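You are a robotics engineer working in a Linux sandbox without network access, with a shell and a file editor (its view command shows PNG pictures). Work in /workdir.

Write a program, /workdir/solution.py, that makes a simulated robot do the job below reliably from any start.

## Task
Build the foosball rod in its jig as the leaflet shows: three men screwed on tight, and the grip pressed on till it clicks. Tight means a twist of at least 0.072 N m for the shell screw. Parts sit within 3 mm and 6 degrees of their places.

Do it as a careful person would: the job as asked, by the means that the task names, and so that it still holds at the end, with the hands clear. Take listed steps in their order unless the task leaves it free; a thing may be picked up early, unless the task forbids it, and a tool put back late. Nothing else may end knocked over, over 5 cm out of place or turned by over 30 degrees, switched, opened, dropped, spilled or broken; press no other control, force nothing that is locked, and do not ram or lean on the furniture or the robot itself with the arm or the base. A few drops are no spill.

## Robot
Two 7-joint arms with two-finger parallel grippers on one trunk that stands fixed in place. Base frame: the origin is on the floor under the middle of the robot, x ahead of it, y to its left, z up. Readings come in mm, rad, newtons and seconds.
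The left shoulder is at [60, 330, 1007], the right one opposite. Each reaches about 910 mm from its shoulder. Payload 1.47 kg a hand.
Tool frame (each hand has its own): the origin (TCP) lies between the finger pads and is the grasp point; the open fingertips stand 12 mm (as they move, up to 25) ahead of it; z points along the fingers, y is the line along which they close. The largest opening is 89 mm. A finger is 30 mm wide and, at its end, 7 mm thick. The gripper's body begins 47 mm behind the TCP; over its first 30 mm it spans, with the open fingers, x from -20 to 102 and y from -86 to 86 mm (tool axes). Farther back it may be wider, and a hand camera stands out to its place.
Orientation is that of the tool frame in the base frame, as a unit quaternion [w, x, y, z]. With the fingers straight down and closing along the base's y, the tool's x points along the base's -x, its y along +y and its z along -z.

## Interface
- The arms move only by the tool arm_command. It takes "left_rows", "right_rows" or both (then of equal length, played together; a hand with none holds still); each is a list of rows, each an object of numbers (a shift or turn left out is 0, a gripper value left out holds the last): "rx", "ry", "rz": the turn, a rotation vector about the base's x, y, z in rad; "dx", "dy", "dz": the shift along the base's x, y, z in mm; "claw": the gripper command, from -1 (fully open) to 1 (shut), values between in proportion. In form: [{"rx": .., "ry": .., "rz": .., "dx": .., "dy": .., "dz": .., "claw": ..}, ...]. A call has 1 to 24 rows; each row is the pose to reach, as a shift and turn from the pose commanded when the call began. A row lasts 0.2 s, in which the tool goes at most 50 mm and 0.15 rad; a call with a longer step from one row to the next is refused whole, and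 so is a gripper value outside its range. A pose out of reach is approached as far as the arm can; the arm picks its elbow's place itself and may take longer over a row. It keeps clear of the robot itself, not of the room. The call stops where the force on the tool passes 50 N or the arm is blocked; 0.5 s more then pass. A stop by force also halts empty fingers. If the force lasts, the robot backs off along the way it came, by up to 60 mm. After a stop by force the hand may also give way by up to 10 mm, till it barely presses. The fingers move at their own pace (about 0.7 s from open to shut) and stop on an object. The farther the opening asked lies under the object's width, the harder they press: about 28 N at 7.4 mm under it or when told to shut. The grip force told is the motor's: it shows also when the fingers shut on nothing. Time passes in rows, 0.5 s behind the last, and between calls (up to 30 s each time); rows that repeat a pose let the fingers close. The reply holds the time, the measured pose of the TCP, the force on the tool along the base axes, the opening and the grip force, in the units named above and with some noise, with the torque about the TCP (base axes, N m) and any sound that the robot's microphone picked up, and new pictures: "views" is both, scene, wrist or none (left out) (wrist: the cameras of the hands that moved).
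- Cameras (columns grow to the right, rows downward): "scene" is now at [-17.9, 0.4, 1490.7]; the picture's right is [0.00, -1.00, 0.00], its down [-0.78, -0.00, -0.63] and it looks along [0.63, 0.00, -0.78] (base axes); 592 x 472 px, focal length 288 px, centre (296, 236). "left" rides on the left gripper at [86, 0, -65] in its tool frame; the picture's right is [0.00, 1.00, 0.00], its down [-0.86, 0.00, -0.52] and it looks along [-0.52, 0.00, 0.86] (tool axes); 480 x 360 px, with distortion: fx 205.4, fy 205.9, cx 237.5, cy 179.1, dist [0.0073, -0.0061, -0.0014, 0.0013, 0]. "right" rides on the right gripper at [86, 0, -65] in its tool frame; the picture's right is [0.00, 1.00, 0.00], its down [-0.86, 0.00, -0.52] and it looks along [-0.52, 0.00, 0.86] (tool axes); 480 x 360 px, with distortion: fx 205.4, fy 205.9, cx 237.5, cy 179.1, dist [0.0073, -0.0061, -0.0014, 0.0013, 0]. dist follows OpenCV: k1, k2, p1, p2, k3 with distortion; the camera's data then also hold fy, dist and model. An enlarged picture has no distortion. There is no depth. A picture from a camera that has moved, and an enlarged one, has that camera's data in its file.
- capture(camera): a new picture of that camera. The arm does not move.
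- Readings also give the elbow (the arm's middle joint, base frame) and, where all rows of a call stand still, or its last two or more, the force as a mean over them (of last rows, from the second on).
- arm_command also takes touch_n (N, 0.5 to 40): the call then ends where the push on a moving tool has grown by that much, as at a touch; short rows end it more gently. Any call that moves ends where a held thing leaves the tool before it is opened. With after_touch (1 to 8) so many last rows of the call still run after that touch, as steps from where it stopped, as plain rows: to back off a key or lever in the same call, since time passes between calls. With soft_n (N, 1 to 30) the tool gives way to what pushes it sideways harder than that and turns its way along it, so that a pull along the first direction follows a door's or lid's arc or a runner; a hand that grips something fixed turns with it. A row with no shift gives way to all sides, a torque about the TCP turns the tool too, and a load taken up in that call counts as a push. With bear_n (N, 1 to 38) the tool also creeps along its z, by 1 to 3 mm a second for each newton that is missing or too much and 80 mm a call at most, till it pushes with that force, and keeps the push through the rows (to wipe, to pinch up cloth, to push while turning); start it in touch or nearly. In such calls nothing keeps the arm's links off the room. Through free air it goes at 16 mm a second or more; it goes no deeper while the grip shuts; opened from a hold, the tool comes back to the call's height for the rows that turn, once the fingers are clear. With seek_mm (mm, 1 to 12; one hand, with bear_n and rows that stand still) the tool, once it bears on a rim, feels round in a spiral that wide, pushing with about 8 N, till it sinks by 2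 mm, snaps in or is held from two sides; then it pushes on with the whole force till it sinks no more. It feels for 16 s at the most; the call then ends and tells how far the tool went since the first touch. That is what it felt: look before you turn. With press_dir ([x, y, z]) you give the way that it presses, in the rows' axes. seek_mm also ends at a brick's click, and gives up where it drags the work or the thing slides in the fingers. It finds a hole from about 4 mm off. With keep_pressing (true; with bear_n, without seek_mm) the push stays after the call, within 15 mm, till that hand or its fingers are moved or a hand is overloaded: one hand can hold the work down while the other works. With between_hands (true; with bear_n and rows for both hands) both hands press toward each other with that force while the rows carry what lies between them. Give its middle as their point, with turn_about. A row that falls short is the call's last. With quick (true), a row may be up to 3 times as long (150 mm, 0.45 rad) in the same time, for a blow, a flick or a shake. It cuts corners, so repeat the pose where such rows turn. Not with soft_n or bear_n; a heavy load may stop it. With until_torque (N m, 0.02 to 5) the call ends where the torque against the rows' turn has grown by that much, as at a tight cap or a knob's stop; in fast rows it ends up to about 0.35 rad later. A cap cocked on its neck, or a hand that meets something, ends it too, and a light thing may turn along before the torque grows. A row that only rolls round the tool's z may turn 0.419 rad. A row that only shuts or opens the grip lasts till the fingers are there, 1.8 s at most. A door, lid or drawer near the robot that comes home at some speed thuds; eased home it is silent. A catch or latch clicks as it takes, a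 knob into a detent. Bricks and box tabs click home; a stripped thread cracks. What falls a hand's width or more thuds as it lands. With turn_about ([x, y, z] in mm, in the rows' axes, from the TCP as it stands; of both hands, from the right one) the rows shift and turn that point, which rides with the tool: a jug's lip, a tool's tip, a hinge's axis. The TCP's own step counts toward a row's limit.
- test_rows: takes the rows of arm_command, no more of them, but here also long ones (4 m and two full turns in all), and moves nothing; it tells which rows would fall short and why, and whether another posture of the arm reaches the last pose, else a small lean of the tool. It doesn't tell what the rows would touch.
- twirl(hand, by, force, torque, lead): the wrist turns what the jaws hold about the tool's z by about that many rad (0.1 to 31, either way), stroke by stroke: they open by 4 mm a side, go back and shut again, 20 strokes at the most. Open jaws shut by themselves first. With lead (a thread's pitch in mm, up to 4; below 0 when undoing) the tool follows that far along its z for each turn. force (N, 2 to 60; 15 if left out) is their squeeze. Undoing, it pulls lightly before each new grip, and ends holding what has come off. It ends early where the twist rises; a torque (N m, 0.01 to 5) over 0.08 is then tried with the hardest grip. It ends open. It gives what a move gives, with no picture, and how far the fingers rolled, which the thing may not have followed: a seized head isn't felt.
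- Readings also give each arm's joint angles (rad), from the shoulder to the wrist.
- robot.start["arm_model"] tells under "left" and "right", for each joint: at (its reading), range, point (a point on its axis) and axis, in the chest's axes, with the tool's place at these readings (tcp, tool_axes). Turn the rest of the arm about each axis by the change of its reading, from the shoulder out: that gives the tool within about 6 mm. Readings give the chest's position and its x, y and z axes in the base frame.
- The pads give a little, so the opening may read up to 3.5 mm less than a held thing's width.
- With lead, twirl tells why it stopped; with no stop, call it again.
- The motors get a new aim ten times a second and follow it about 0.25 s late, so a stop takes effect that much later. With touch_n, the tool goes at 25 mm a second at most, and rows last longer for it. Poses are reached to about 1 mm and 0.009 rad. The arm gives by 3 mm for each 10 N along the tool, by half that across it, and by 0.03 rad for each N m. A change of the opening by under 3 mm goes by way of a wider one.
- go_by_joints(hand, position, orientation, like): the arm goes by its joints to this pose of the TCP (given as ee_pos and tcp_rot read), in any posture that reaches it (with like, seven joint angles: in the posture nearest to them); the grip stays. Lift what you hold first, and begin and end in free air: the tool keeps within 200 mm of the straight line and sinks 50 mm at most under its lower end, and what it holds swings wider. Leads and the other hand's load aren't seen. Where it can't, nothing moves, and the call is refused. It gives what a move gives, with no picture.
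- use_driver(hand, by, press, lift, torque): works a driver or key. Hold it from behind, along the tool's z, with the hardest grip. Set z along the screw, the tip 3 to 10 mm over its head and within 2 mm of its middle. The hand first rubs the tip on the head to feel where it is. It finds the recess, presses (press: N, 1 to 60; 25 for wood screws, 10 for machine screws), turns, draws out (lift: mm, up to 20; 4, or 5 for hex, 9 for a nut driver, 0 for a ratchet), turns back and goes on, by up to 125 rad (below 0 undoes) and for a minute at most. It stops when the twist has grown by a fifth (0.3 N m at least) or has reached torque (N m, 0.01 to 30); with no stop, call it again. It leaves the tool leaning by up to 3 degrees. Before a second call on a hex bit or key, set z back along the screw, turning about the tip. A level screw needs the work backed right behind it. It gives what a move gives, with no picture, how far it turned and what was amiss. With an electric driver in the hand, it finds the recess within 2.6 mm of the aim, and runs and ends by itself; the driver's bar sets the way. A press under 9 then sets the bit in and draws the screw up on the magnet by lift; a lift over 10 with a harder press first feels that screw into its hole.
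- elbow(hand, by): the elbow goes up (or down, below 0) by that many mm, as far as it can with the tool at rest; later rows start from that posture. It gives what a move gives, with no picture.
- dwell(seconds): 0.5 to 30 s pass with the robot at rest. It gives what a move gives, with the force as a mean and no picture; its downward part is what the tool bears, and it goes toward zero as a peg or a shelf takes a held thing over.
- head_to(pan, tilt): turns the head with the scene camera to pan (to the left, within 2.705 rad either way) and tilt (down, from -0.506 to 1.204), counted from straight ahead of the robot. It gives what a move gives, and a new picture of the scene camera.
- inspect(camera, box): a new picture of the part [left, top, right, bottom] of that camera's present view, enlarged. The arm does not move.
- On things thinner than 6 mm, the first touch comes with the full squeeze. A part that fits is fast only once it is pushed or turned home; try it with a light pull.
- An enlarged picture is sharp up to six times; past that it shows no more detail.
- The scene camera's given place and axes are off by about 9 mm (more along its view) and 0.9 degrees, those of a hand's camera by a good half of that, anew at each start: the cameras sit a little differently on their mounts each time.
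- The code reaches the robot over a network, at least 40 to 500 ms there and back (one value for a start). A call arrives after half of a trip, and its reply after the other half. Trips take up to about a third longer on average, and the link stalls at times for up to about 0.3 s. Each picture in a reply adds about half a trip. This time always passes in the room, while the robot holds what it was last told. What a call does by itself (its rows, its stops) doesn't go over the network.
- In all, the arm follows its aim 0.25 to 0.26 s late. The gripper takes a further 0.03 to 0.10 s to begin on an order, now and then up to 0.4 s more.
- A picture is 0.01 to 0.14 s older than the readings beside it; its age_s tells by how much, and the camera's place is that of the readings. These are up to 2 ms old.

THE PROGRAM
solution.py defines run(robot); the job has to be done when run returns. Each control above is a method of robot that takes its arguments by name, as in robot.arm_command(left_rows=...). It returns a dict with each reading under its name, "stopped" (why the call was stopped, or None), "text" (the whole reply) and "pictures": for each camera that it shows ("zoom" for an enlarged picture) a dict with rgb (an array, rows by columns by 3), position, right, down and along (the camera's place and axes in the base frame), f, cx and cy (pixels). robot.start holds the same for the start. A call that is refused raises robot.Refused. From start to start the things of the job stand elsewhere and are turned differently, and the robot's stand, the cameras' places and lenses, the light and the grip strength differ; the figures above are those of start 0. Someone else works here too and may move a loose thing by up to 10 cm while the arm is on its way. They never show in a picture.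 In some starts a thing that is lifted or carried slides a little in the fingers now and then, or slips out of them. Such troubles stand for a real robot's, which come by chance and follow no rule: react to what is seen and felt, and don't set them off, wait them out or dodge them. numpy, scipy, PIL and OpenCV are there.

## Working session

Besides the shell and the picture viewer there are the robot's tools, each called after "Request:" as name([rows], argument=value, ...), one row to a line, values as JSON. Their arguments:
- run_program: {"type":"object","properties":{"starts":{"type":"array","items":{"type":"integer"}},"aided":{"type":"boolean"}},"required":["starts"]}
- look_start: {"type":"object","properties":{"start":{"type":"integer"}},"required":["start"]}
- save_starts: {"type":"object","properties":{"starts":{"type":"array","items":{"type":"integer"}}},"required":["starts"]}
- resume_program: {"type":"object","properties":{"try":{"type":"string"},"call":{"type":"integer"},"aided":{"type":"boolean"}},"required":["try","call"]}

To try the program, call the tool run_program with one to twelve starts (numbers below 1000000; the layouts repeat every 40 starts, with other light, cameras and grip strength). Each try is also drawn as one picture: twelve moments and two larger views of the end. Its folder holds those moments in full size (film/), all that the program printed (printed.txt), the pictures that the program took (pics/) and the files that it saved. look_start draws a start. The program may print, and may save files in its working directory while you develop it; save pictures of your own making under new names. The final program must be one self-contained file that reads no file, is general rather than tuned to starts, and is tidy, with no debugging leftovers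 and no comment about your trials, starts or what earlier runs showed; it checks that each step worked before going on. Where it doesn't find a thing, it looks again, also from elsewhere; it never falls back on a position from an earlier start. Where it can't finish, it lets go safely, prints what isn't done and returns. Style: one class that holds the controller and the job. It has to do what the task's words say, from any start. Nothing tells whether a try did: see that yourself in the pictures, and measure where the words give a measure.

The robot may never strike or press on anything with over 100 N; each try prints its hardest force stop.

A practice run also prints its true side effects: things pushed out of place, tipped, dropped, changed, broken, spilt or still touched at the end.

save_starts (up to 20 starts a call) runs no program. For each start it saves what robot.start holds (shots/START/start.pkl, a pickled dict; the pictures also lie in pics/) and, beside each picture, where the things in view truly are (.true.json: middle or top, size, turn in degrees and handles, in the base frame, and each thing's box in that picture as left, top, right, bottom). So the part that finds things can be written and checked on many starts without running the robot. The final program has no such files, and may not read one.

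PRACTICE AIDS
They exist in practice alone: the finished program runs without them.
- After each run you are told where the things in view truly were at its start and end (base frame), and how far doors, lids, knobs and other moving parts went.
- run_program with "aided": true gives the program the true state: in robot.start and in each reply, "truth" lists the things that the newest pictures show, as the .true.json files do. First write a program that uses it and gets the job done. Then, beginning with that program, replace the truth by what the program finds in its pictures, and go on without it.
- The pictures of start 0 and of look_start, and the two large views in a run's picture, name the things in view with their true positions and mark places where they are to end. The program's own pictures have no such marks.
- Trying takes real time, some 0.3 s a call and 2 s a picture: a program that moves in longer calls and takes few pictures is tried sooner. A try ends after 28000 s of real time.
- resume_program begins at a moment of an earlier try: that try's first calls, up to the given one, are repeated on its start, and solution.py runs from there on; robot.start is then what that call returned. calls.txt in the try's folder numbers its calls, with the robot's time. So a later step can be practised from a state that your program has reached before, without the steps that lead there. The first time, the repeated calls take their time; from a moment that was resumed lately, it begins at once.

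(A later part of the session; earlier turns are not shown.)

```bash
cd /workdir && cat dev/p3_core.py
```

```text
def reach_margin(hand, tool, wrist_flipped=False):
    """How much farther the arm could stretch at this pose of the tool."""
    toward = tool[:3, 3] - WRIST_BACK * tool[:3, 2] - SHOULDER[hand]
    aside = unit(toward - (toward @ tool[:3, 2]) * tool[:3, 2])
    return ARM_REACH - np.linalg.norm(toward + WRIST_ASIDE * (aside if wrist_flipped else -aside))


def raised(hand, tool, lift):
    """The pose lifted, and drawn in where the arm would be too short for that."""
    higher = shifted(tool, UP * lift)
    short = min(reach_margin(hand, tool), 25) - reach_margin(hand, higher)
    return shifted(higher, 1.5 * max(short, 0) * unit((SHOULDER[hand] - tool[:3, 3]) * (1, 1, 0)))


def bearing(hand, tool):
    """The direction from the shoulder to the wrist."""
    x, y, _ = tool[:3, 3] - WRIST_BACK * tool[:3, 2] - SHOULDER[hand]
    return np.arctan2(y, x)


def wrist_twist(hand, tool):
    return wrap(heading_and_lean(tool)[0] - bearing(hand, tool))


def within_reach(hand, tool):
    """The arm gets there with the last joint off its stops and the wrist still bent."""
    toward = unit(tool[:3, 3] - WRIST_BACK * tool[:3, 2] - SHOULDER[hand])
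    margin = reach_margin(hand, tool)
    return (6 < margin < ARM_REACH - 170 and abs(wrist_twist(hand, tool)) < 2.65
            and np.arcsin(toward @ tool[:3, 2]) < np.interp(margin, (0, 100, 300), (0.85, 0.5, 0.15)))


def grasp_options(thing, square):
    """Ways to grip a resting thing: cost, tool pose and the width between the fingers.

    Square ones hold it as it has to be held to be fitted or used.
    """
    frame = thing.pose @ pose(rotation=turn((upper_roll(thing), 0, 0)))
    headings, rolls = (0, np.pi), (0, 0.1, -0.1)
    pitches = [(pitch, 0) for pitch in np.linspace(-0.6, 0.6, 9)]  # each with the grasp's offset across the pads
    depths, least, lift = (12.0, 7.0), 3.5, 1.5
    if is_standing(thing):
        frame, headings, rolls = pose(apply(thing.pose, (24, 0, 0))), np.arange(24) * np.pi / 12, [0]
        spots, depths, least = [(0, (0, 0, 0), 2 * HEAD_RADIUS)], (6.0, 4.0), 4.0
    elif thing.kind == "screw":
        spots, rolls, depths, least, lift = [(0, (24, 0, 0), 2 * HEAD_RADIUS)], (0, 0.15, -0.15), [6.0], 1.0, 0.3
        if square:  # with the fingers' lower corner, so that the hand can stand it up
            headings, rolls, pitches = [np.pi], [0], [(1.0, 12), (1.1, 12)]
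        else:
            pitches = [(0.09, 0), (0.09, 12), (0.09, -12), (-0.09, 12), (-0.09, -12), (0.5, 12), (-0.5, -12)]
            spots.append((1.0, (SCREW_LENGTH / 2, 0, 0), SCREW_LENGTH))
    elif thing.kind == "driver":
        spots, rolls = [(0, (-58, 0, 0), HANDLE_WIDTH)], np.linspace(-0.45, 0.45, 7)
        if square:
            headings, pitches, depths = [np.pi], [(-0.27, 0)], [12.0]
    elif thing.kind == "grip":
        spots = [(abs(x + 15) / 40, (x, 0, 0), GRIP_WIDTH) for x in (-15, 0, -30, 15, 30)[:3 if square else 5]]
        rolls = np.linspace(-0.48, 0.48, 9)
        if square:
            headings, pitches = [np.pi], pitches[2:-2]
    else:
        torso = apply(inverse(frame) @ thing.pose, BODIES[thing.kind][0])
        width, top, least = np.ptp(torso[:, 1]), torso[:, 2].max(), 1.0
        y = torso[:, 1].max() - width / 2
        spots = [(abs(x + 5) / 40, (x, y, top), width) for x in ((-5, -15, 5, -25) if width > 20 else (-20, -5))]
        if width > 20:
            spots += [(2.0, (39, 0, top), 22.0), (2.0, (-56, 0, top), 23.0)]
        if square and is_overturned(thing):
            spots = []
        elif square:
            headings, rolls, pitches = [0], [0], [(0, 0), (0.12, 0), (-0.12, 0)]
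            spots = [(0, (-26, 0, top), width)]
            if thing.kind == "back":
                spots, depths, lift = [(abs(x + 2) / 40, (x, 0, top), width) for x in (-2, -14)], [12.0], 4.8
        elif is_overturned(thing):
            pitches.append((1.1, 8))
    cloud = apply(thing.pose, CLOUDS[thing.kind])
    floors = [(normal, (cloud @ normal).min() + lift) for normal in (UP, frame[:3, 2])]
    for (cost, point, width), heading, (pitch, aside), roll, depth in product(spots, headings, pitches, rolls, depths):
        rotation = frame[:3, :3] @ tool_axes(heading + (width == SCREW_LENGTH) * np.pi / 2) @ turn((roll, 0, 0)) @ turn((0, pitch, 0))
        tool = pose(apply(frame, point) + rotation @ (aside, 0, depth - finger_reach(width)), rotation)
        tips = apply(tool, corners((-15, 15), np.array([-1, 1]) * (width / 2 + 11), [finger_reach(width)]))
        if rotation[2, 2] < -0.3:
            back = max(0, *((level - (tips @ normal).min()) / -(rotation[:, 2] @ normal) for normal, level in floors))
            if depth - back >= least and (depth == depths[0] or back == 0):
                lean = np.abs(np.arcsin(rotation[2, :2])) @ (3, 5)
                yield cost + lean + abs(aside) / 12 + (depths[0] - depth) / 4, tool @ pose((0, 0, -back)), width


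def held_as(thing, tool):
    """The thing's pose in the tool's frame, once the pads have centred it and turned its sides square to them."""
    in_hand = inverse(tool) @ thing.pose
    if abs(in_hand[1, 0]) < 0.9:
        x, across = unit(in_hand[:3, 0] * (1, 0, 1)), np.array([0.0, 1.0, 0.0])
        if thing.kind in SHELLS and abs(in_hand[1, 2]) > 0.7:
            y = np.cross(across * np.sign(in_hand[1, 2]), x)
        else:
            y = across * np.copysign(1, in_hand[1, 1])
        in_hand[:3, :3] = np.c_[x, y, np.cross(x, y)]
    sides = apply(in_hand, np.vstack(BODIES[thing.kind][:4]))[:, 1]
    return shifted(in_hand, (0, -(sides.min() + sides.max()) / 2, 0))


def way_out(tool):
    """Upward, but without moving the fingers toward what lies between them."""
    return unit(UP - tool[2, 1] * tool[:3, 1])


def driving_pose(in_hand, tip, azimuth):
    """The tool's pose that holds the screwdriver upright on a point, the fingers pointing to azimuth."""
    x, y, _ = STANDING.T @ in_hand[2, :3]
    rotation = turn(UP * (azimuth - np.arctan2(y, x))) @ STANDING.T
    return pose(tip - rotation @ DRIVER_TIP, rotation) @ inverse(in_hand)


def outward(hand, point):
    return np.arctan2(*(point - SHOULDER[hand])[1::-1])


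def azimuth_of(tool):
    return np.arctan2(tool[1, 2], tool[0, 2])


def driving_span(hand, head):
    """How far the hand can circle round a screw to either side."""
    return max((span for span in np.arange(0.5, 1.12, 0.05) if reach_margin(
        hand, driving_pose(DRIVER_IN_HAND, head + UP * 10, outward(hand, head) + span), True) > 8), default=0.0)


def cheapest(plans):
    return min(filter(None, plans), key=lambda plan: plan.cost, default=None)


class Trouble(Exception):
    """A step has not worked."""


class OutOfReach(Trouble):
    """An arm has fallen short of a pose."""


class RodBuilder:
    """The controller and the job."""

    def __init__(self, robot):
        self.robot = robot
        self.readings = dict(robot.start)
        self.cameras = dict(robot.start["pictures"])
        self.mounts = {}
        for hand in HANDS:
            view = make_view(self.cameras[hand])
            self.mounts[hand] = inverse(self.tool(hand)) @ pose(view.position, view.axes)
        self.mount_error = {camera: np.zeros(6) for camera in CAMERAS}
        self.sightings = []
        self.jig = None
        self.things = []
        self.surveyed = False
        self.last_seen = []
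        self.leaflet = []
        self.clutter = np.zeros((0, 3))
        self.held = {hand: None for hand in HANDS}
        self.failed_grasps = []
        self.driver_home = None
        self.heard = ""

    # ---------------------------------------------------------------- readings

    def call(self, control, **arguments):
        reply = getattr(self.robot, control)(**arguments)
        self.readings.update(reply)
        self.heard += reply.get("heard", "")
        return reply

    def tool(self, hand):
        w, x, y, z = self.readings[hand + "_tcp_rot"]
        return pose(self.readings[hand + "_ee_pos"], Rotation.from_quat([x, y, z, w]).as_matrix())

    def opening(self, hand):
        return self.readings[hand + "_gripper_width"]

    def force(self, hand):
        return np.array(self.readings[hand + "_contact_force"])

    def in_jig(self, point):
        return apply(inverse(self.jig), point)

    # ------------------------------------------------------------------ motion

    def path(self, hand, goal):
        """The poses on the way to a goal, by share of the way, and the turn that it takes."""
        start = self.tool(hand)
        (heading, lean), (end_heading, end_lean) = heading_and_lean(start), heading_and_lean(goal)
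        twist = SIDE[hand] * self.readings[hand + "_joint angles"][6]
        twist += wrap(wrist_twist(hand, start) - twist)
        change = wrap(end_heading - heading)
        if abs(change) > 0.5:
            change = wrist_twist(hand, goal) - twist + bearing(hand, goal) - bearing(hand, start)

        def at(share):
            return pose(start[:3, 3] + share * (goal[:3, 3] - start[:3, 3]),
                        tool_axes(heading + share * change, lean + share * (end_lean - lean)))

        return at, np.hypot(change, 1.3 * np.linalg.norm(end_lean - lean))

    def move(self, goals, step=40.0, hold=0, opening=None, **options):
        """Moves the hands together in straight lines; gives why they stopped early, or None."""
        paths = {hand: self.path(hand, goal) for hand, goal in goals.items()}
        count = max(max(angle / 0.13, np.linalg.norm(at(1)[:3, 3] - at(0)[:3, 3]) / step)
                    for at, angle in paths.values())
        shares = np.r_[np.linspace(0, 1, int(count) + 2), np.ones(hold)]
        for first in range(0, len(shares) - 1, 22):
            rows = {hand + "_rows": [make_row(at(shares[first]), at(share), opening)
                                     for share in shares[first + 1:first + 23]]
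                    for hand, (at, _) in paths.items()}
            stopped = self.call("arm_command", **rows, **options)["stopped"]
            if stopped:
                return stopped
        return None

    def go(self, goals, **options):
        """A move through free air, which has to arrive."""
        for _ in range(3):
            stopped = self.move(goals, **options)
            self.check_load()
            if stopped and "force" in stopped:
                raise Trouble("a hand met something on its way")
            if all(gap(self.tool(hand), goal) < 5 for hand, goal in goals.items()):
                return
        raise OutOfReach("a pose is out of reach")

    def swing_to(self, hand, goal, wrist_bend=None):
        """Goes by the joints, which also brings the elbow back up."""
        margins, margin = (0, 160, 330, 450), reach_margin(hand, goal)
        shoulder, elbow = (np.interp(margin, margins, angles)
                           for angles in ((1.1, 0.43, -0.06, -0.5), (0.7, 1.89, 2.56, 2.9)))
        like = [-SIDE[hand] * bearing(hand, goal), shoulder, 0, elbow, 0,
                wrist_bend or np.pi - shoulder - elbow, SIDE[hand] * wrist_twist(hand, goal)]
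        x, y, z, w = Rotation.from_matrix(goal[:3, :3]).as_quat().tolist()
        try:
            self.call("go_by_joints", hand=hand, position=goal[:3, 3].tolist(), orientation=[w, x, y, z],
                      like=[float(angle) for angle in like])
        except self.robot.Refused:
            pass
        self.check_load()
        if gap(self.tool(hand), goal) > 10:
            self.go({hand: goal})

    def follow(self, hand, poses, **options):
        """Passes through poses that lie no more than a row apart."""
        start = self.tool(hand)
        return self.call("arm_command", **{hand + "_rows": [make_row(start, at) for at in poses]}, **options)["stopped"]

    def above(self, hand, tool, level):
        """The pose lifted until all that the hand carries is over a level."""
        return raised(hand, tool, max(level - self.lowest(hand, tool), 0.0))

    def rise(self, hand, level):
        goal = self.above(hand, self.tool(hand), level)
        if gap(goal, self.tool(hand)) > 3:
            self.go({hand: goal}, step=30)

    def dip(self, hand, goal):
        """How much lower the hand's load hangs on the way to a goal than at both ends."""
        at, _ = self.path(hand, goal)
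        hangs = np.array([at(share)[2, 3] - self.lowest(hand, at(share)) for share in np.linspace(0, 1, 9)])
        return np.max(hangs - np.linspace(hangs[0], hangs[-1], 9))

    def travel(self, hand, goal, opening=None, alone=True):
        """Up, across over whatever stands in between, and down to the goal."""
        other = HANDS[hand == "left"]
        if alone:
            self.park(other)
        level = self.top_between(self.tool(hand)[:3, 3], goal[:3, 3]) + 12
        if self.held[hand] or gap(self.tool(hand), goal) < 110:
            try:
                self.rise(hand, level + self.dip(hand, goal))
                self.go({hand: self.above(hand, goal, level + self.dip(hand, goal))}, opening=opening, hold=1)
                if gap(self.tool(hand), goal) > 3:
                    self.go({hand: goal}, step=15, hold=1)
                return
            except OutOfReach:
                pass
        self.rise(hand, level + SWING_SAG)
        self.swing_to(hand, self.above(hand, goal, level + SWING_SAG))
        self.go({hand: goal}, step=25, opening=opening, hold=1)

    def park(self, *hands):
        for hand in hands:
            goal = pose(PARKING[hand], tool_axes(SIDE[hand] * np.pi / 2))
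            if gap(self.tool(hand), goal) > 20:
                self.rise(hand, self.top_between(self.tool(hand)[:3, 3], PARKING[hand]) + 12 + SWING_SAG)
                self.swing_to(hand, goal)

    def lowest(self, hand, tool):
        points = hand_corners(30.0)
        if self.held[hand]:
            points = np.vstack([points, apply(self.held[hand].in_hand, CLOUDS[self.held[hand].kind])])
        return apply(tool, points)[:, 2].min()

    def top_between(self, start, end):
        if self.jig is None:
            return -np.inf
        points = self.obstacles()
        way = (end - start)[:2]
        share = np.clip((points[:, :2] - start[:2]) @ way / max(way @ way, 1e-9), 0, 1)
        near = np.linalg.norm(points[:, :2] - start[:2] - np.outer(share, way), axis=1) < 110
        near &= points[:, 2] < self.jig[2, 3] + 60
        return points[near, 2].max(initial=self.jig[2, 3] + 15)

    def obstacles(self, but=None):
        held = [but, *self.held.values()]
        return np.vstack([apply(self.jig, FIXTURE_CLOUD), self.clutter] + [
            apply(thing.pose, CLOUDS[thing.kind]) for thing in self.things
            if not any(thing is other for other in held)])

    def check_load(self):
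        for hand, thing in self.held.items():
            if thing and self.opening(hand) < thing.gripped_width - 3.5:
                self.held[hand] = None
                raise Trouble(f"the {NAMES[thing.kind]} slipped out of the {hand} hand")

    # ----------------------------------------------------------------- looking

    def aim(self, camera):
        """The camera's view as it stands now, without taking a picture."""
        picture = dict(self.cameras[camera])
        if camera in HANDS:
            place = self.tool(camera) @ self.mounts[camera]
            picture.update(zip(("right", "down", "along", "position"), place[:3].T))
        return make_view(picture, self.mount_error[camera])

    def enlarge(self, camera, middle, zoom):
        size = np.array(self.cameras[camera]["rgb"].shape[1::-1])
        half = size / 2 / np.clip(zoom, 1, 6)
        middle = np.clip(middle, half, size - half)
        box = np.clip(np.round([*(middle - half), *(middle + half)]), 0, [*size, *size])
        picture = self.call("inspect", camera=camera, box=box.tolist())["pictures"]["zoom"]
        view = make_view(picture, self.mount_error[camera])
        if camera in HANDS:
            view.hidden = [apply(self.tool(camera), box_corners(box + FINGER_MARGIN))
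                           for box in finger_boxes(self.opening(camera))]
        return view

    def look(self, camera, points):
        """An enlarged picture that holds these points."""
        view = self.aim(camera)
        size = np.array(view.rgb.shape[1::-1])
        pixels = np.clip(project(view, points), 0, size)
        low, high = pixels.min(0), pixels.max(0)
        return self.enlarge(camera, (low + high) / 2, (size / np.maximum(high - low, 1)).min())

    # ------------------------------------------------------------- calibration

    def sight_label(self, camera, index, window):
        frame = self.jig @ pose(LABELS[index])
        half = np.array(LABEL_SIZE) / 2 + window
        if not in_picture(self.aim(camera), project(self.aim(camera), frame[:3, 3]), 20):
            return False
        view = self.look(camera, apply(frame, corners(*np.c_[-half, half], [0])))
        pixel = find_label(view, frame, window, 0.4 if camera == "scene" else 0.15)
        if pixel is not None:
            self.sightings.append((camera, {**view.picture, "rgb": None}, index, pixel))
            self.adjust()
        return pixel is not None

    def adjust(self):
        """Fits the jig's pose and the cameras' mounting errors to all sightings of its labels."""
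        spread = np.array([5.0, 5.0, 5.0, 0.008, 0.008, 0.008])

        def misses(values):
            jig, errors = flat(values[:3], values[3]), dict(zip(CAMERAS, values[4:].reshape(3, 6)))
            result = [errors[camera] / spread / (1.5 if camera == "scene" else 1) for camera in CAMERAS]
            result.append([(values[2] - USUAL_HEIGHT) / 15, values[3]])
            for camera, picture, index, pixel in self.sightings:
                view, label = make_view(picture, errors[camera]), apply(jig, LABELS[index])
                miss = (project(view, label) - pixel) / 0.6
                result.append(miss / (1 + (miss / 4) ** 2) ** 0.25)
            return np.concatenate(result)

        first = np.r_[self.jig[:3, 3], yaw_of(self.jig), np.ravel([self.mount_error[c] for c in CAMERAS])]
        values = least_squares(misses, first, x_scale=np.r_[3, 3, 3, 0.006, np.tile(spread, 3)]).x
        self.jig = flat(values[:3], values[3])
        self.mount_error = dict(zip(CAMERAS, values[4:].reshape(3, 6)))

    def turn_head(self, pan, tilt):
        self.cameras["scene"] = self.call("head_to", pan=pan, tilt=tilt)["pictures"]["scene"]

    def locate_jig(self):
        for pan, tilt in ((0.0, 0.85), (0.4, 0.85), (-0.4, 0.85), (0.0, 0.6)):
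            self.turn_head(pan, tilt)
            self.jig, self.sightings = find_jig(self.aim("scene"), USUAL_HEIGHT), []
            if self.jig is not None and sum(self.sight_label("scene", i, 45) for i in (1, 0, 2)) >= 2:
                return
        self.jig = None
        raise Trouble("the jig is not to be seen")

    def calibrate(self, hand):
        """Looks at two of the jig's labels from all round, to learn how the hand's camera sits."""
        pair = (1, 1 + int(SIDE[hand]))
        middle = apply(self.jig, LABELS[list(pair)].mean(0))
        heading, count = outward(hand, middle), 0
        for index, (twist, lean, distance) in enumerate((
                (2.3, 0, 240), (0.8, 0.35, 170), (-0.8, -0.35, 260), (-2.3, 0, 170),
                (-1.5, 0.3, 220), (0, 0, 170), (1.5, -0.3, 220))):
            rotation = tool_axes(heading - SIDE[hand] * twist, turn(UP * heading)[:, 0] * lean)
            tool = pose(middle - rotation @ apply(self.mounts[hand], (0, 0, distance)), rotation)
            if within_reach(hand, tool):
                self.travel(hand, tool)
                self.call("dwell", seconds=0.5)
                for label in pair:
                    count += self.sight_label(hand, label, np.interp(count, (0, 2, 5), (40, 32, 8)))
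            if count >= 8:
                return
        raise Trouble(f"the {hand} camera does not find the jig's labels")

    def table_views(self):
        """The whole table in enlarged pictures of the scene camera."""
        view = self.aim("scene")
        pixels = project(view, apply(self.jig, corners(*TABLE, [-PLATE_THICK])))
        size = np.array(view.rgb.shape[1::-1])
        low, high = np.clip(pixels.min(0) - 4, 0, size), np.clip(pixels.max(0) + 4, 0, size)
        zoom = min(size[1] / (high[1] - low[1]), 4.5)
        width = size[0] / zoom
        count = int(np.ceil((high[0] - low[0] - 12) / (width - 12)))
        return [self.enlarge("scene", (column, (low[1] + high[1]) / 2), zoom)
                for column in np.linspace(low[0] + width / 2, high[0] - width / 2, count)]
```

```bash
cd /workdir && sed -n 1,400p dev/p4_job.py
```

```text
    # ------------------------------------------------------------ what is where

    def support(self, points):
        """The height of the jig or the table under points."""
        x, y, _ = np.moveaxis(self.in_jig(points), -1, 0)
        return self.jig[2, 3] + np.max([np.where((a < x) & (x < b) & (c < y) & (y < d), top, -PLATE_THICK)
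                                        for (a, b), (c, d), top in FIXTURES], 0)

    def loose(self, *kinds):
        return [thing for thing in self.things if thing.kind in kinds and not thing.done]

    def missing(self, *kinds):
        return [kind for kind in kinds if sum(thing.kind == kind for thing in self.things) < KIT[kind]]

    def known_bodies(self):
        labels = [apply(self.jig, label + corners((-7, 7), (-15, 15), [0])) for label in LABELS]
        return self.leaflet + labels + [body for thing in self.things for body in bodies_of(thing.kind, thing.pose)]

    def recognise(self, views, table, half):
        """Enters the things that rest squarely in the views; after the first time, those that have not moved."""
        earlier = self.loose(*KIT)
        self.things = [thing for thing in self.things if thing.done or thing.kind == "rod"]

        def add(found):
            for thing in found:
                middle = middle_of(thing)
                same = [old for old in earlier if old.sure and old.kind == thing.kind
                        and np.linalg.norm(middle_of(old) - middle) < 7 and abs(old.pose[:3, 0] @ thing.pose[:3, 0]) > 0.98]
                if (same or not self.surveyed) and self.missing(thing.kind) and all(
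                        np.linalg.norm(middle - middle_of(other)) > (9 if other.kind == "screw" else 20)
                        for other in self.things):
                    self.things.append(same[0] if same else thing)

        add(find_drivers(views, table, half, self.support))
        add(find_red_parts(views, table, half, self.support))
        add(find_screws(views, table, half, self.support, self.known_bodies()))
        self.last_seen += [(old.kind, middle_of(old)) for old in earlier if not any(old is thing for thing in self.things)]
        self.surveyed = True

    def examine(self, point, kinds):
        """Looks at a spot from three sides, and enters what lies there of the missing things of some kinds."""
        radius, distance = {"screw": (40, 170), "driver": (130, 250)}.get(kinds[0], (85, 210))
        views = []
        for side in (0.6, 0, -0.6):
            hand = self.view_from(point, unit(UP + side * self.jig[:3, 1]), distance)
            if hand:
                views.append(self.look(hand, point + corners((-radius, radius), (-radius, radius), [0])))
        while len(views) > 1 and self.missing(*kinds):
            thing, score = max((search_pose(views, kind, point, self.support, self.known_bodies())
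                                for kind in self.missing(*kinds)), key=lambda fit: fit[1])
            if score < 1.15 or any(gap(thing.pose, other.pose) < 8 for other in self.things):
                return
            self.things.append(thing)

    def look_for_strays(self, views, frame, half, hints=()):
        """Examines what the views show of missing things round a frame's origin, then the hinted spots."""
        for kinds in (("driver",), (*SHELLS, "grip"), ("screw",)):
            examined, near = [], 8 * SEARCH[kinds[0]][2]
            while self.missing(*kinds) and len(examined) < 8:
                points = find_patches(views, kinds[0], frame, half, self.known_bodies())[:len(examined) + 3]
                points += [point for kind, point in hints if kind in self.missing(*kinds)]
                points = [point for point in points if all(np.linalg.norm(point - other) > near for other in examined)]
                if not points:
                    break
                examined.append(points[0])
                self.examine(points[0], kinds)

    def survey(self):
        """Finds all that lies loose on the table."""
        self.park(*HANDS)
        views = self.table_views()
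        table = shifted(self.jig, -UP * PLATE_THICK)
        middle, half = table @ pose((*np.mean(TABLE, 1), 0)), np.ptp(TABLE, axis=1) / 2
        if not any(thing.kind == "rod" for thing in self.things):
            self.things.append(make_thing("rod", self.jig @ flat(ROD_ON_REST, np.pi / 2)))
        leaflet = find_leaflet(views, table)
        self.leaflet = [] if leaflet is None else [apply(leaflet, LEAFLET)]
        self.recognise(views, middle, half)

        def mark_clutter():
            points = find_clutter(views, table, self.known_bodies() + [apply(self.jig, body) for body in FIXTURE_BODIES])
            self.clutter = points if leaflet is None else np.vstack([points, apply(leaflet, LEAFLET_CLOUD)])

        mark_clutter()
        if self.missing(*KIT):
            self.look_for_strays(views, middle, half, self.last_seen[::-1])
            mark_clutter()
        self.last_seen = [(kind, point) for kind, point in self.last_seen if self.missing(kind)]

    def view_from(self, point, facing, distance):
        """Brings a hand's camera in front of a point of a surface; gives that hand, or None."""
        obstacles, options = self.obstacles(), []
        for hand, twist, pitch in product(HANDS, np.linspace(-2.4, 2.4, 13), np.linspace(-0.25, 1.25, 7)):
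            rotation = tool_axes(outward(hand, point) + twist) @ turn((0, pitch, 0))
            tool = pose(point - rotation @ apply(self.mounts[hand], (0, 0, distance)), rotation)
            frontal = -facing @ rotation @ self.mounts[hand][:3, 2]
            if frontal > 0.35 and within_reach(hand, tool):
                options.append((0.1 * abs(twist) + 0.8 * abs(pitch) - frontal, hand, tool))
        for _, hand, tool in sorted(options, key=lambda option: option[0]):
            if self.clearance(tool, 45, obstacles) > 9:
                self.travel(hand, tool, 45)
                return hand
        return None

    def find(self, kind):
        """The loose things of a kind. Where none is known, the head looks again, then the hands do."""
        if not self.loose(kind):
            self.survey()
        for x, y in product((100, -85), (140, -140, 435, -435)):
            frame, half = self.jig @ pose((x, y, -PLATE_THICK)), np.array([115, 175])
            hand = not self.loose(kind) and self.view_from(frame[:3, 3], UP, 290)
            if hand:
                self.look_for_strays([self.look(hand, apply(frame, corners(*np.c_[-half, half], [0])))], frame, half)
        if not self.loose(kind):
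            raise Trouble(f"no loose {NAMES[kind]} is to be seen")
        return self.loose(kind)

    def refit(self, hand, kind, guess, freedom, margin):
        """The pose of a thing that the hand's camera sees near a guess, and how much of it was seen."""
        points = apply(guess, np.vstack(MODELS[kind].parts))
        view = self.look(hand, (points[:, None] + corners(*[(-margin, margin)] * 2, [0])).reshape(-1, 3))
        if self.held[hand] and gap(self.held_pose(hand), guess) > 1:
            view.hidden += bodies_of(self.held[hand].kind, self.held_pose(hand))
        reaches = [reach for reach in (16, 8, 4, 2, 1, 0.7) if reach <= margin]
        place, share = fit_outline([view], MODELS[kind], guess, freedom, reaches)
        return Record(pose=place, share=share, view=view)

    def look_closely(self, hand, thing):
        """Corrects the pose of a resting thing; gives the view."""
        freedom = (0.3, 6, 6, 0.001, 0.001, 0.001) if is_standing(thing) else (6, 6, 0.3, 0.003, 0.003, 0.1)
        seen = self.refit(hand, thing.kind, thing.pose, freedom, 4 if thing.stray and thing.kind == "screw" else 12)
        if seen.share < 0.7 * min(thing.share, 0.85):
            thing.sure = False
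            raise Trouble(f"the {NAMES[thing.kind]} is not where it was")
        thing.pose = seen.pose
        return seen.view

    # ---------------------------------------------------------------- planning

    def clearance(self, tool, opening, obstacles):
        near = obstacles[np.linalg.norm(obstacles - tool[:3, 3], axis=1) < 260]
        boxes, points = hand_boxes(opening), apply(inverse(tool), near)
        inside = np.all((points > boxes[:, 0].min(0) - 10) & (points < boxes[:, 1].max(0) + 10), 1)
        over_table = apply(tool, hand_corners(opening)[16:])[:, 2].min() - self.jig[2, 3] + PLATE_THICK
        return min(box_clearance(boxes, points[inside]), over_table)

    def plan(self, thing, goals=None, square=True, hands=HANDS, obstacles=None):
        """The best grasp that lifts a thing from where it rests and sets it at one of the goals, or None.

        A goal is a cost and a pose; without goals the thing is only to be lifted.
        """
        goals = [(0, thing.pose)] if goals is None else goals
        obstacles, options = self.obstacles(but=thing) if obstacles is None else obstacles, []
        beneath = obstacles[:, 2] < apply(thing.pose, CLOUDS[thing.kind])[:, 2].min() + 1
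        around = obstacles[~beneath | (np.linalg.norm(obstacles - middle_of(thing), axis=1) > 70)]
        for cost, tool, width in grasp_options(thing, square):
            failures = sum(max(3 - gap(tool, failed) / 50, 1) for failed in self.failed_grasps
                           if np.linalg.norm((tool - failed)[:3, 3]) < 25)
            for hand in hands:
                if failures < 5 and within_reach(hand, tool):
                    in_hand = held_as(thing, tool)
                    for extra, goal in goals:
                        end = goal @ inverse(in_hand)
                        if within_reach(hand, end):
                            strain = sum(0.15 * abs(wrist_twist(hand, at)) + max(25 - reach_margin(hand, at), 0) / 25
                                         for at in (tool, end))
                            options.append((cost + failures + extra + strain, hand, tool, width, goal, end))
        best = None
        for cost, hand, tool, width, goal, end in sorted(options, key=lambda option: option[0]):
            if best and cost >= best.cost:
                break
            for play in (14.0, 7.0):
                room = self.clearance(tool, width + play, around)
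                total = cost + max(6 - room, 0) / 3 + (14 - play) / 10
                if room > 0.5 and not (best and total >= best.cost) and self.clearance(
                        shifted(end, UP * (12 if square else 1.5)), width + 7, obstacles) > 0.5:
                    best = Record(cost=total, hand=hand, thing=thing, grasp=inverse(thing.pose) @ tool,
                                  width=width, opening=width + play, goal=goal)
        return best

    def free_spots(self, thing, rest):
        """Level frames off the rod's line where a thing so resting has room all round; the handiest first."""
        obstacles = self.obstacles(but=thing)
        spots = [(-58, y + 17 * way, 0, way * np.pi / 2) for y, way in product((-95, 95), (-1, 1)) if thing.kind in SHELLS]
        yaws = (np.pi / 2,) if thing.kind == "grip" else np.arange(4) * np.pi / 2
        middle = self.in_jig(middle_of(thing))
        spots += sorted(product(range(-170, 200, 15), range(-570, 600, 30), [-PLATE_THICK], yaws),
                        key=lambda spot: np.linalg.norm(middle - spot[:3]))
        trees = {z: cKDTree(obstacles[obstacles[:, 2] > self.jig[2, 3] + z + 1][:, :2]) for z in (0, -PLATE_THICK)}
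        for x, y, z, yaw in spots:
            spot = self.jig @ flat((x, y, z), yaw)
            points = apply(spot @ rest, CLOUDS[thing.kind][::7])
            across, along, _ = self.in_jig(points).T
            if (np.abs(across).min() > (45 if z else 30) and across.min() > TABLE[0][0] + 10
                    and np.abs(along).max() < TABLE[1][1] - 15 and trees[z].query(points[:, :2])[0].min() > 14):
                yield spot

    # ---------------------------------------------------------------- handling

    def set_opening(self, opening, *hands):
        self.call("arm_command", **{hand + "_rows": [make_row(pose(), pose(), opening)] for hand in hands})

    def nudge(self, hand, shift, step=5.0, **options):
        """A straight shift from the pose last commanded, without a turn."""
        count = min(int(np.linalg.norm(shift) / step) + 1, 24)
        rows = [make_row(pose(), pose(np.multiply(shift, (i + 1) / count))) for i in range(count)]
        return self.call("arm_command", **{hand + "_rows": rows}, **options)["stopped"]

    def settle(self, hand, goal, tolerance, point=(0, 0, 25), axes=(1, 1, 0.5)):
        """Corrects the pose until a point of the tool is where it should be."""
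        for attempt in range(10):
            tool = self.tool(hand)
            error = apply(goal, point) - apply(tool, point)
            twist = turn_vector(goal[:3, :3] @ tool[:3, :3].T)
            askew = np.abs(twist).max() > 0.007 + 0.001 * attempt
            if np.linalg.norm(error * axes) < tolerance * (1 + attempt / 10) and not askew:
                return
            if self.force(hand) @ unit(error) < -6:
                return
            rotation = turn(0.6 * twist * askew)
            shift = 0.7 * error - (rotation - np.eye(3)) @ tool[:3, :3] @ point
            self.call("arm_command", **{hand + "_rows": [make_row(pose(), pose(shift, rotation))] * 2})

    def pick(self, plan):
        hand, thing = plan.hand, plan.thing
        self.failed_grasps.append(thing.pose @ plan.grasp)
        self.travel(hand, raised(hand, thing.pose @ plan.grasp, 50), plan.opening)
        self.look_closely(hand, thing)
        tool, thing.sure = thing.pose @ plan.grasp, False
        way = way_out(tool)
        self.go({hand: shifted(tool, way * 18)}, step=20)
        self.settle(hand, shifted(tool, way * 18), 1.0)
        touched = self.nudge(hand, tool[:3, 3] + way * 2 - self.tool(hand)[:3, 3], touch_n=4)
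        if gap(self.tool(hand), tool) > 5:
            self.nudge(hand, way * 30, step=10)
            raise Trouble(f"the fingers landed on something at the {NAMES[thing.kind]}")
        if not touched:
            self.settle(hand, tool, 0.6, axes=(0.7, 0.7, 1))
        self.set_opening(0, hand)
        if not -3.5 < self.opening(hand) - plan.width < 3:
            raise Trouble(f"the fingers did not get the {NAMES[thing.kind]}")
        self.failed_grasps.pop()
        thing.in_hand = held_as(thing, self.tool(hand))
        thing.gripped_width, self.held[hand] = self.opening(hand), thing
        if thing.kind == "driver" and self.driver_home is None:
            self.driver_home = thing.pose
        self.nudge(hand, UP * 25, step=10)
        self.check_load()

    def held_pose(self, hand):
        return self.tool(hand) @ self.held[hand].in_hand

    def carry(self, hand, place):
        self.travel(hand, place @ inverse(self.held[hand].in_hand))

    def look_in_hand(self, hand):
        thing = self.held[hand]
        model, freedom, margin = IN_HAND[thing.kind]
        seen = self.refit(hand, model, self.held_pose(hand), freedom, margin)
        if seen.share < 0.6:
            raise Trouble(f"the {NAMES[thing.kind]} has shifted in the fingers")
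        thing.in_hand = inverse(self.tool(hand)) @ seen.pose

    def let_go(self, hand, play=7.0):
        thing = self.held[hand]
        thing.pose, self.held[hand] = self.held_pose(hand), None
        self.set_opening(thing.gripped_width + 1 + play, hand)
        self.nudge(hand, way_out(self.tool(hand)) * 45, step=10)

    def put_down(self, hand, place):
        thing = self.held[hand]
        self.carry(hand, shifted(place, UP * 12))
        self.nudge(hand, -UP * 18, step=3, touch_n=2.5)
        self.let_go(hand)
        thing.pose, thing.sure = place, True
        if place is self.driver_home:
            self.driver_home = None

    def plan_aside(self, thing, **use):
        """A plan that moves a thing to a spot from where it can be taken up for a use, as given to plan."""
        obstacles, rest = self.obstacles(but=thing), resting(thing)
        if self.plan(thing, square=False) is None:
            return None
        onward = ((self.plan(make_thing(thing.kind, spot @ rest), obstacles=obstacles, **use), spot @ rest)
                  for spot in self.free_spots(thing, rest))
        return self.plan(thing, list(islice(((plan.cost, place) for plan, place in onward if plan), 12)), False)

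    def set_aside(self, things, **use):
        plan = cheapest(self.plan_aside(thing, **use) for thing in things)
        if plan is None:
            raise Trouble(f"the {NAMES[things[0].kind]} cannot be gripped where it lies")
        self.pick(plan)
        self.put_down(plan.hand, plan.goal)

    def take(self, things, **use):
        """Takes up one of the things for a use, with a change of grip or of hand if need be."""
        for _ in range(3):
            plan = cheapest(self.plan(thing, **use) for thing in things)
            if plan:
                self.pick(plan)
                return plan
            self.set_aside(things, **use)
        raise Trouble(f"no {NAMES[things[0].kind]} can be taken up")

    def turn_over(self, shell):
        """Sets an overturned shell on its edge, so that it sinks down right side up."""
        spots = islice(self.free_spots(shell, RESTING[shell.kind]), 60)
        plan = self.take([shell], square=False,
                         goals=[(index / 40, spot @ toppling(shell)) for index, spot in enumerate(spots)])
        self.put_down(plan.hand, plan.goal)
        shell.sure = False
        self.survey()

    def fetch(self, kind, **use):
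        """Takes up a thing of a kind; one that has strayed comes first, as it may be in the way."""
        for thing in filter(is_overturned, self.find(kind)):
            self.turn_over(thing)
        things = self.find(kind)
        return self.take([thing for thing in things if thing.stray] or things, **use)

    def slide_in(self, hand, place, way, rim, pecks, point=(0, 0, 0)):
        """Brings the held part to its place along a direction; where it lands on a rim, it tries beside."""
        thing = self.held[hand]
        goal = place @ inverse(thing.in_hand)

        def push(length, force):
            self.nudge(hand, way * length, step=1.5, touch_n=force)
            self.check_load()
            return way @ (goal - self.tool(hand))[:3, 3]

        self.go({hand: shifted(goal, -way * (rim + 3))}, step=10)
        for offset in pecks @ np.linalg.svd(way[None])[2][1:]:
            self.settle(hand, shifted(goal, offset - way * (rim + 2.5)), 0.4,
                        apply(thing.in_hand, point), 1 - 0.6 * np.abs(way))
            short = push(rim + 5, 3)
            if 0.4 * rim < short < rim - 1:
                short = push(short + 2, 6)
            if short < rim / 2:
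                return True
            self.nudge(hand, -way * (rim + 3 - short))
        self.nudge(hand, -way * 10)
        return False

    def feel_height(self, hand, point, force, opening=0.0):
        """Lowers the fingertips on a spot; gives how much higher than the point they met something."""
        tool = pose(point + UP * finger_reach(opening), self.tool(hand)[:3, :3])
        tool = shifted(tool, UP * (point[2] - self.lowest(hand, tool) + 0.25))
        self.go({hand: shifted(tool, UP * 16)}, opening=opening, hold=3)
        self.nudge(hand, -UP * 24, step=2, touch_n=force)
        height = self.tool(hand)[2, 3] - tool[2, 3]
        self.nudge(hand, UP * 30, step=15)
        return height

    # ------------------------------------------------------------------ shells

    def home(self, nest):
        return self.jig @ pose((0, nest, SHELL_THICK))

    def tuck_in(self, hand, home):
        """Dips a corner of the held back shell into its nest, slides it to the rails and levels it."""
        axes = home[:3, :3]
        tilted = home @ pose(NEST_CORNER, turn(NEST_TILT)) @ pose(-NEST_CORNER) @ inverse(self.held[hand].in_hand)
        for inset in (2.5, 4.0):
            start = shifted(tilted, axes @ (-inset - 0.5, -inset, 6))
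            self.go({hand: start}, step=10)
            self.settle(hand, start, 0.8)
            self.nudge(hand, -UP * 9, step=1.5, touch_n=2.5)
            if (self.tool(hand) - tilted)[2, 3] < 2.4:
                for axis in (1, 0):
                    self.nudge(hand, axes[:, axis] * 9, step=1, touch_n=3)
                rows = [make_row(pose(), pose(axes @ (0.6, 0.6, 0), turn(axes @ NEST_TILT * -share)))
                        for share in np.linspace(0, 1, 7)]
                corner = apply(self.held_pose(hand), NEST_CORNER) - self.tool(hand)[:3, 3]
                self.call("arm_command", **{hand + "_rows": rows}, turn_about=corner.tolist(), touch_n=8)
                self.nudge(hand, -UP * 8, step=1, touch_n=5)
                self.check_load()
                if (self.held_pose(hand) - home)[2, 3] < 2.0:
                    return True
            self.nudge(hand, UP * 8, step=3)
        return False

    def seat_shell(self, kind, nest):
        home = self.home(nest)
        taken = cKDTree(apply(home, CLOUDS[kind]))
        for thing in self.loose("back", "front", "grip", "screw"):
            if taken.query(apply(thing.pose, CLOUDS[thing.kind]))[0].min() < 12:
                self.set_aside([thing], goals=self.goals_of(thing.kind))
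        plan = self.fetch(kind, goals=[(0, home)])
        hand, shell = plan.hand, plan.thing
        for pecks in PECKS:
            self.carry(hand, shifted(home, UP * 30 + self.jig[:3, 1] * 65 * (-np.sign(nest) or SIDE[hand])))
            self.look_in_hand(hand)
            self.go({hand: shifted(home, UP * 30) @ inverse(shell.in_hand)})
            if self.tuck_in(hand, home) if kind == "back" else self.slide_in(hand, home, -UP, 6.0, pecks):
                break
        else:
            raise Trouble(f"the {NAMES[kind]} does not sink into its place")
        self.let_go(hand)
        seen = self.refit(hand, kind, home, (2, 2, 2, 0.1, 0.1, 0.05), 8)
```

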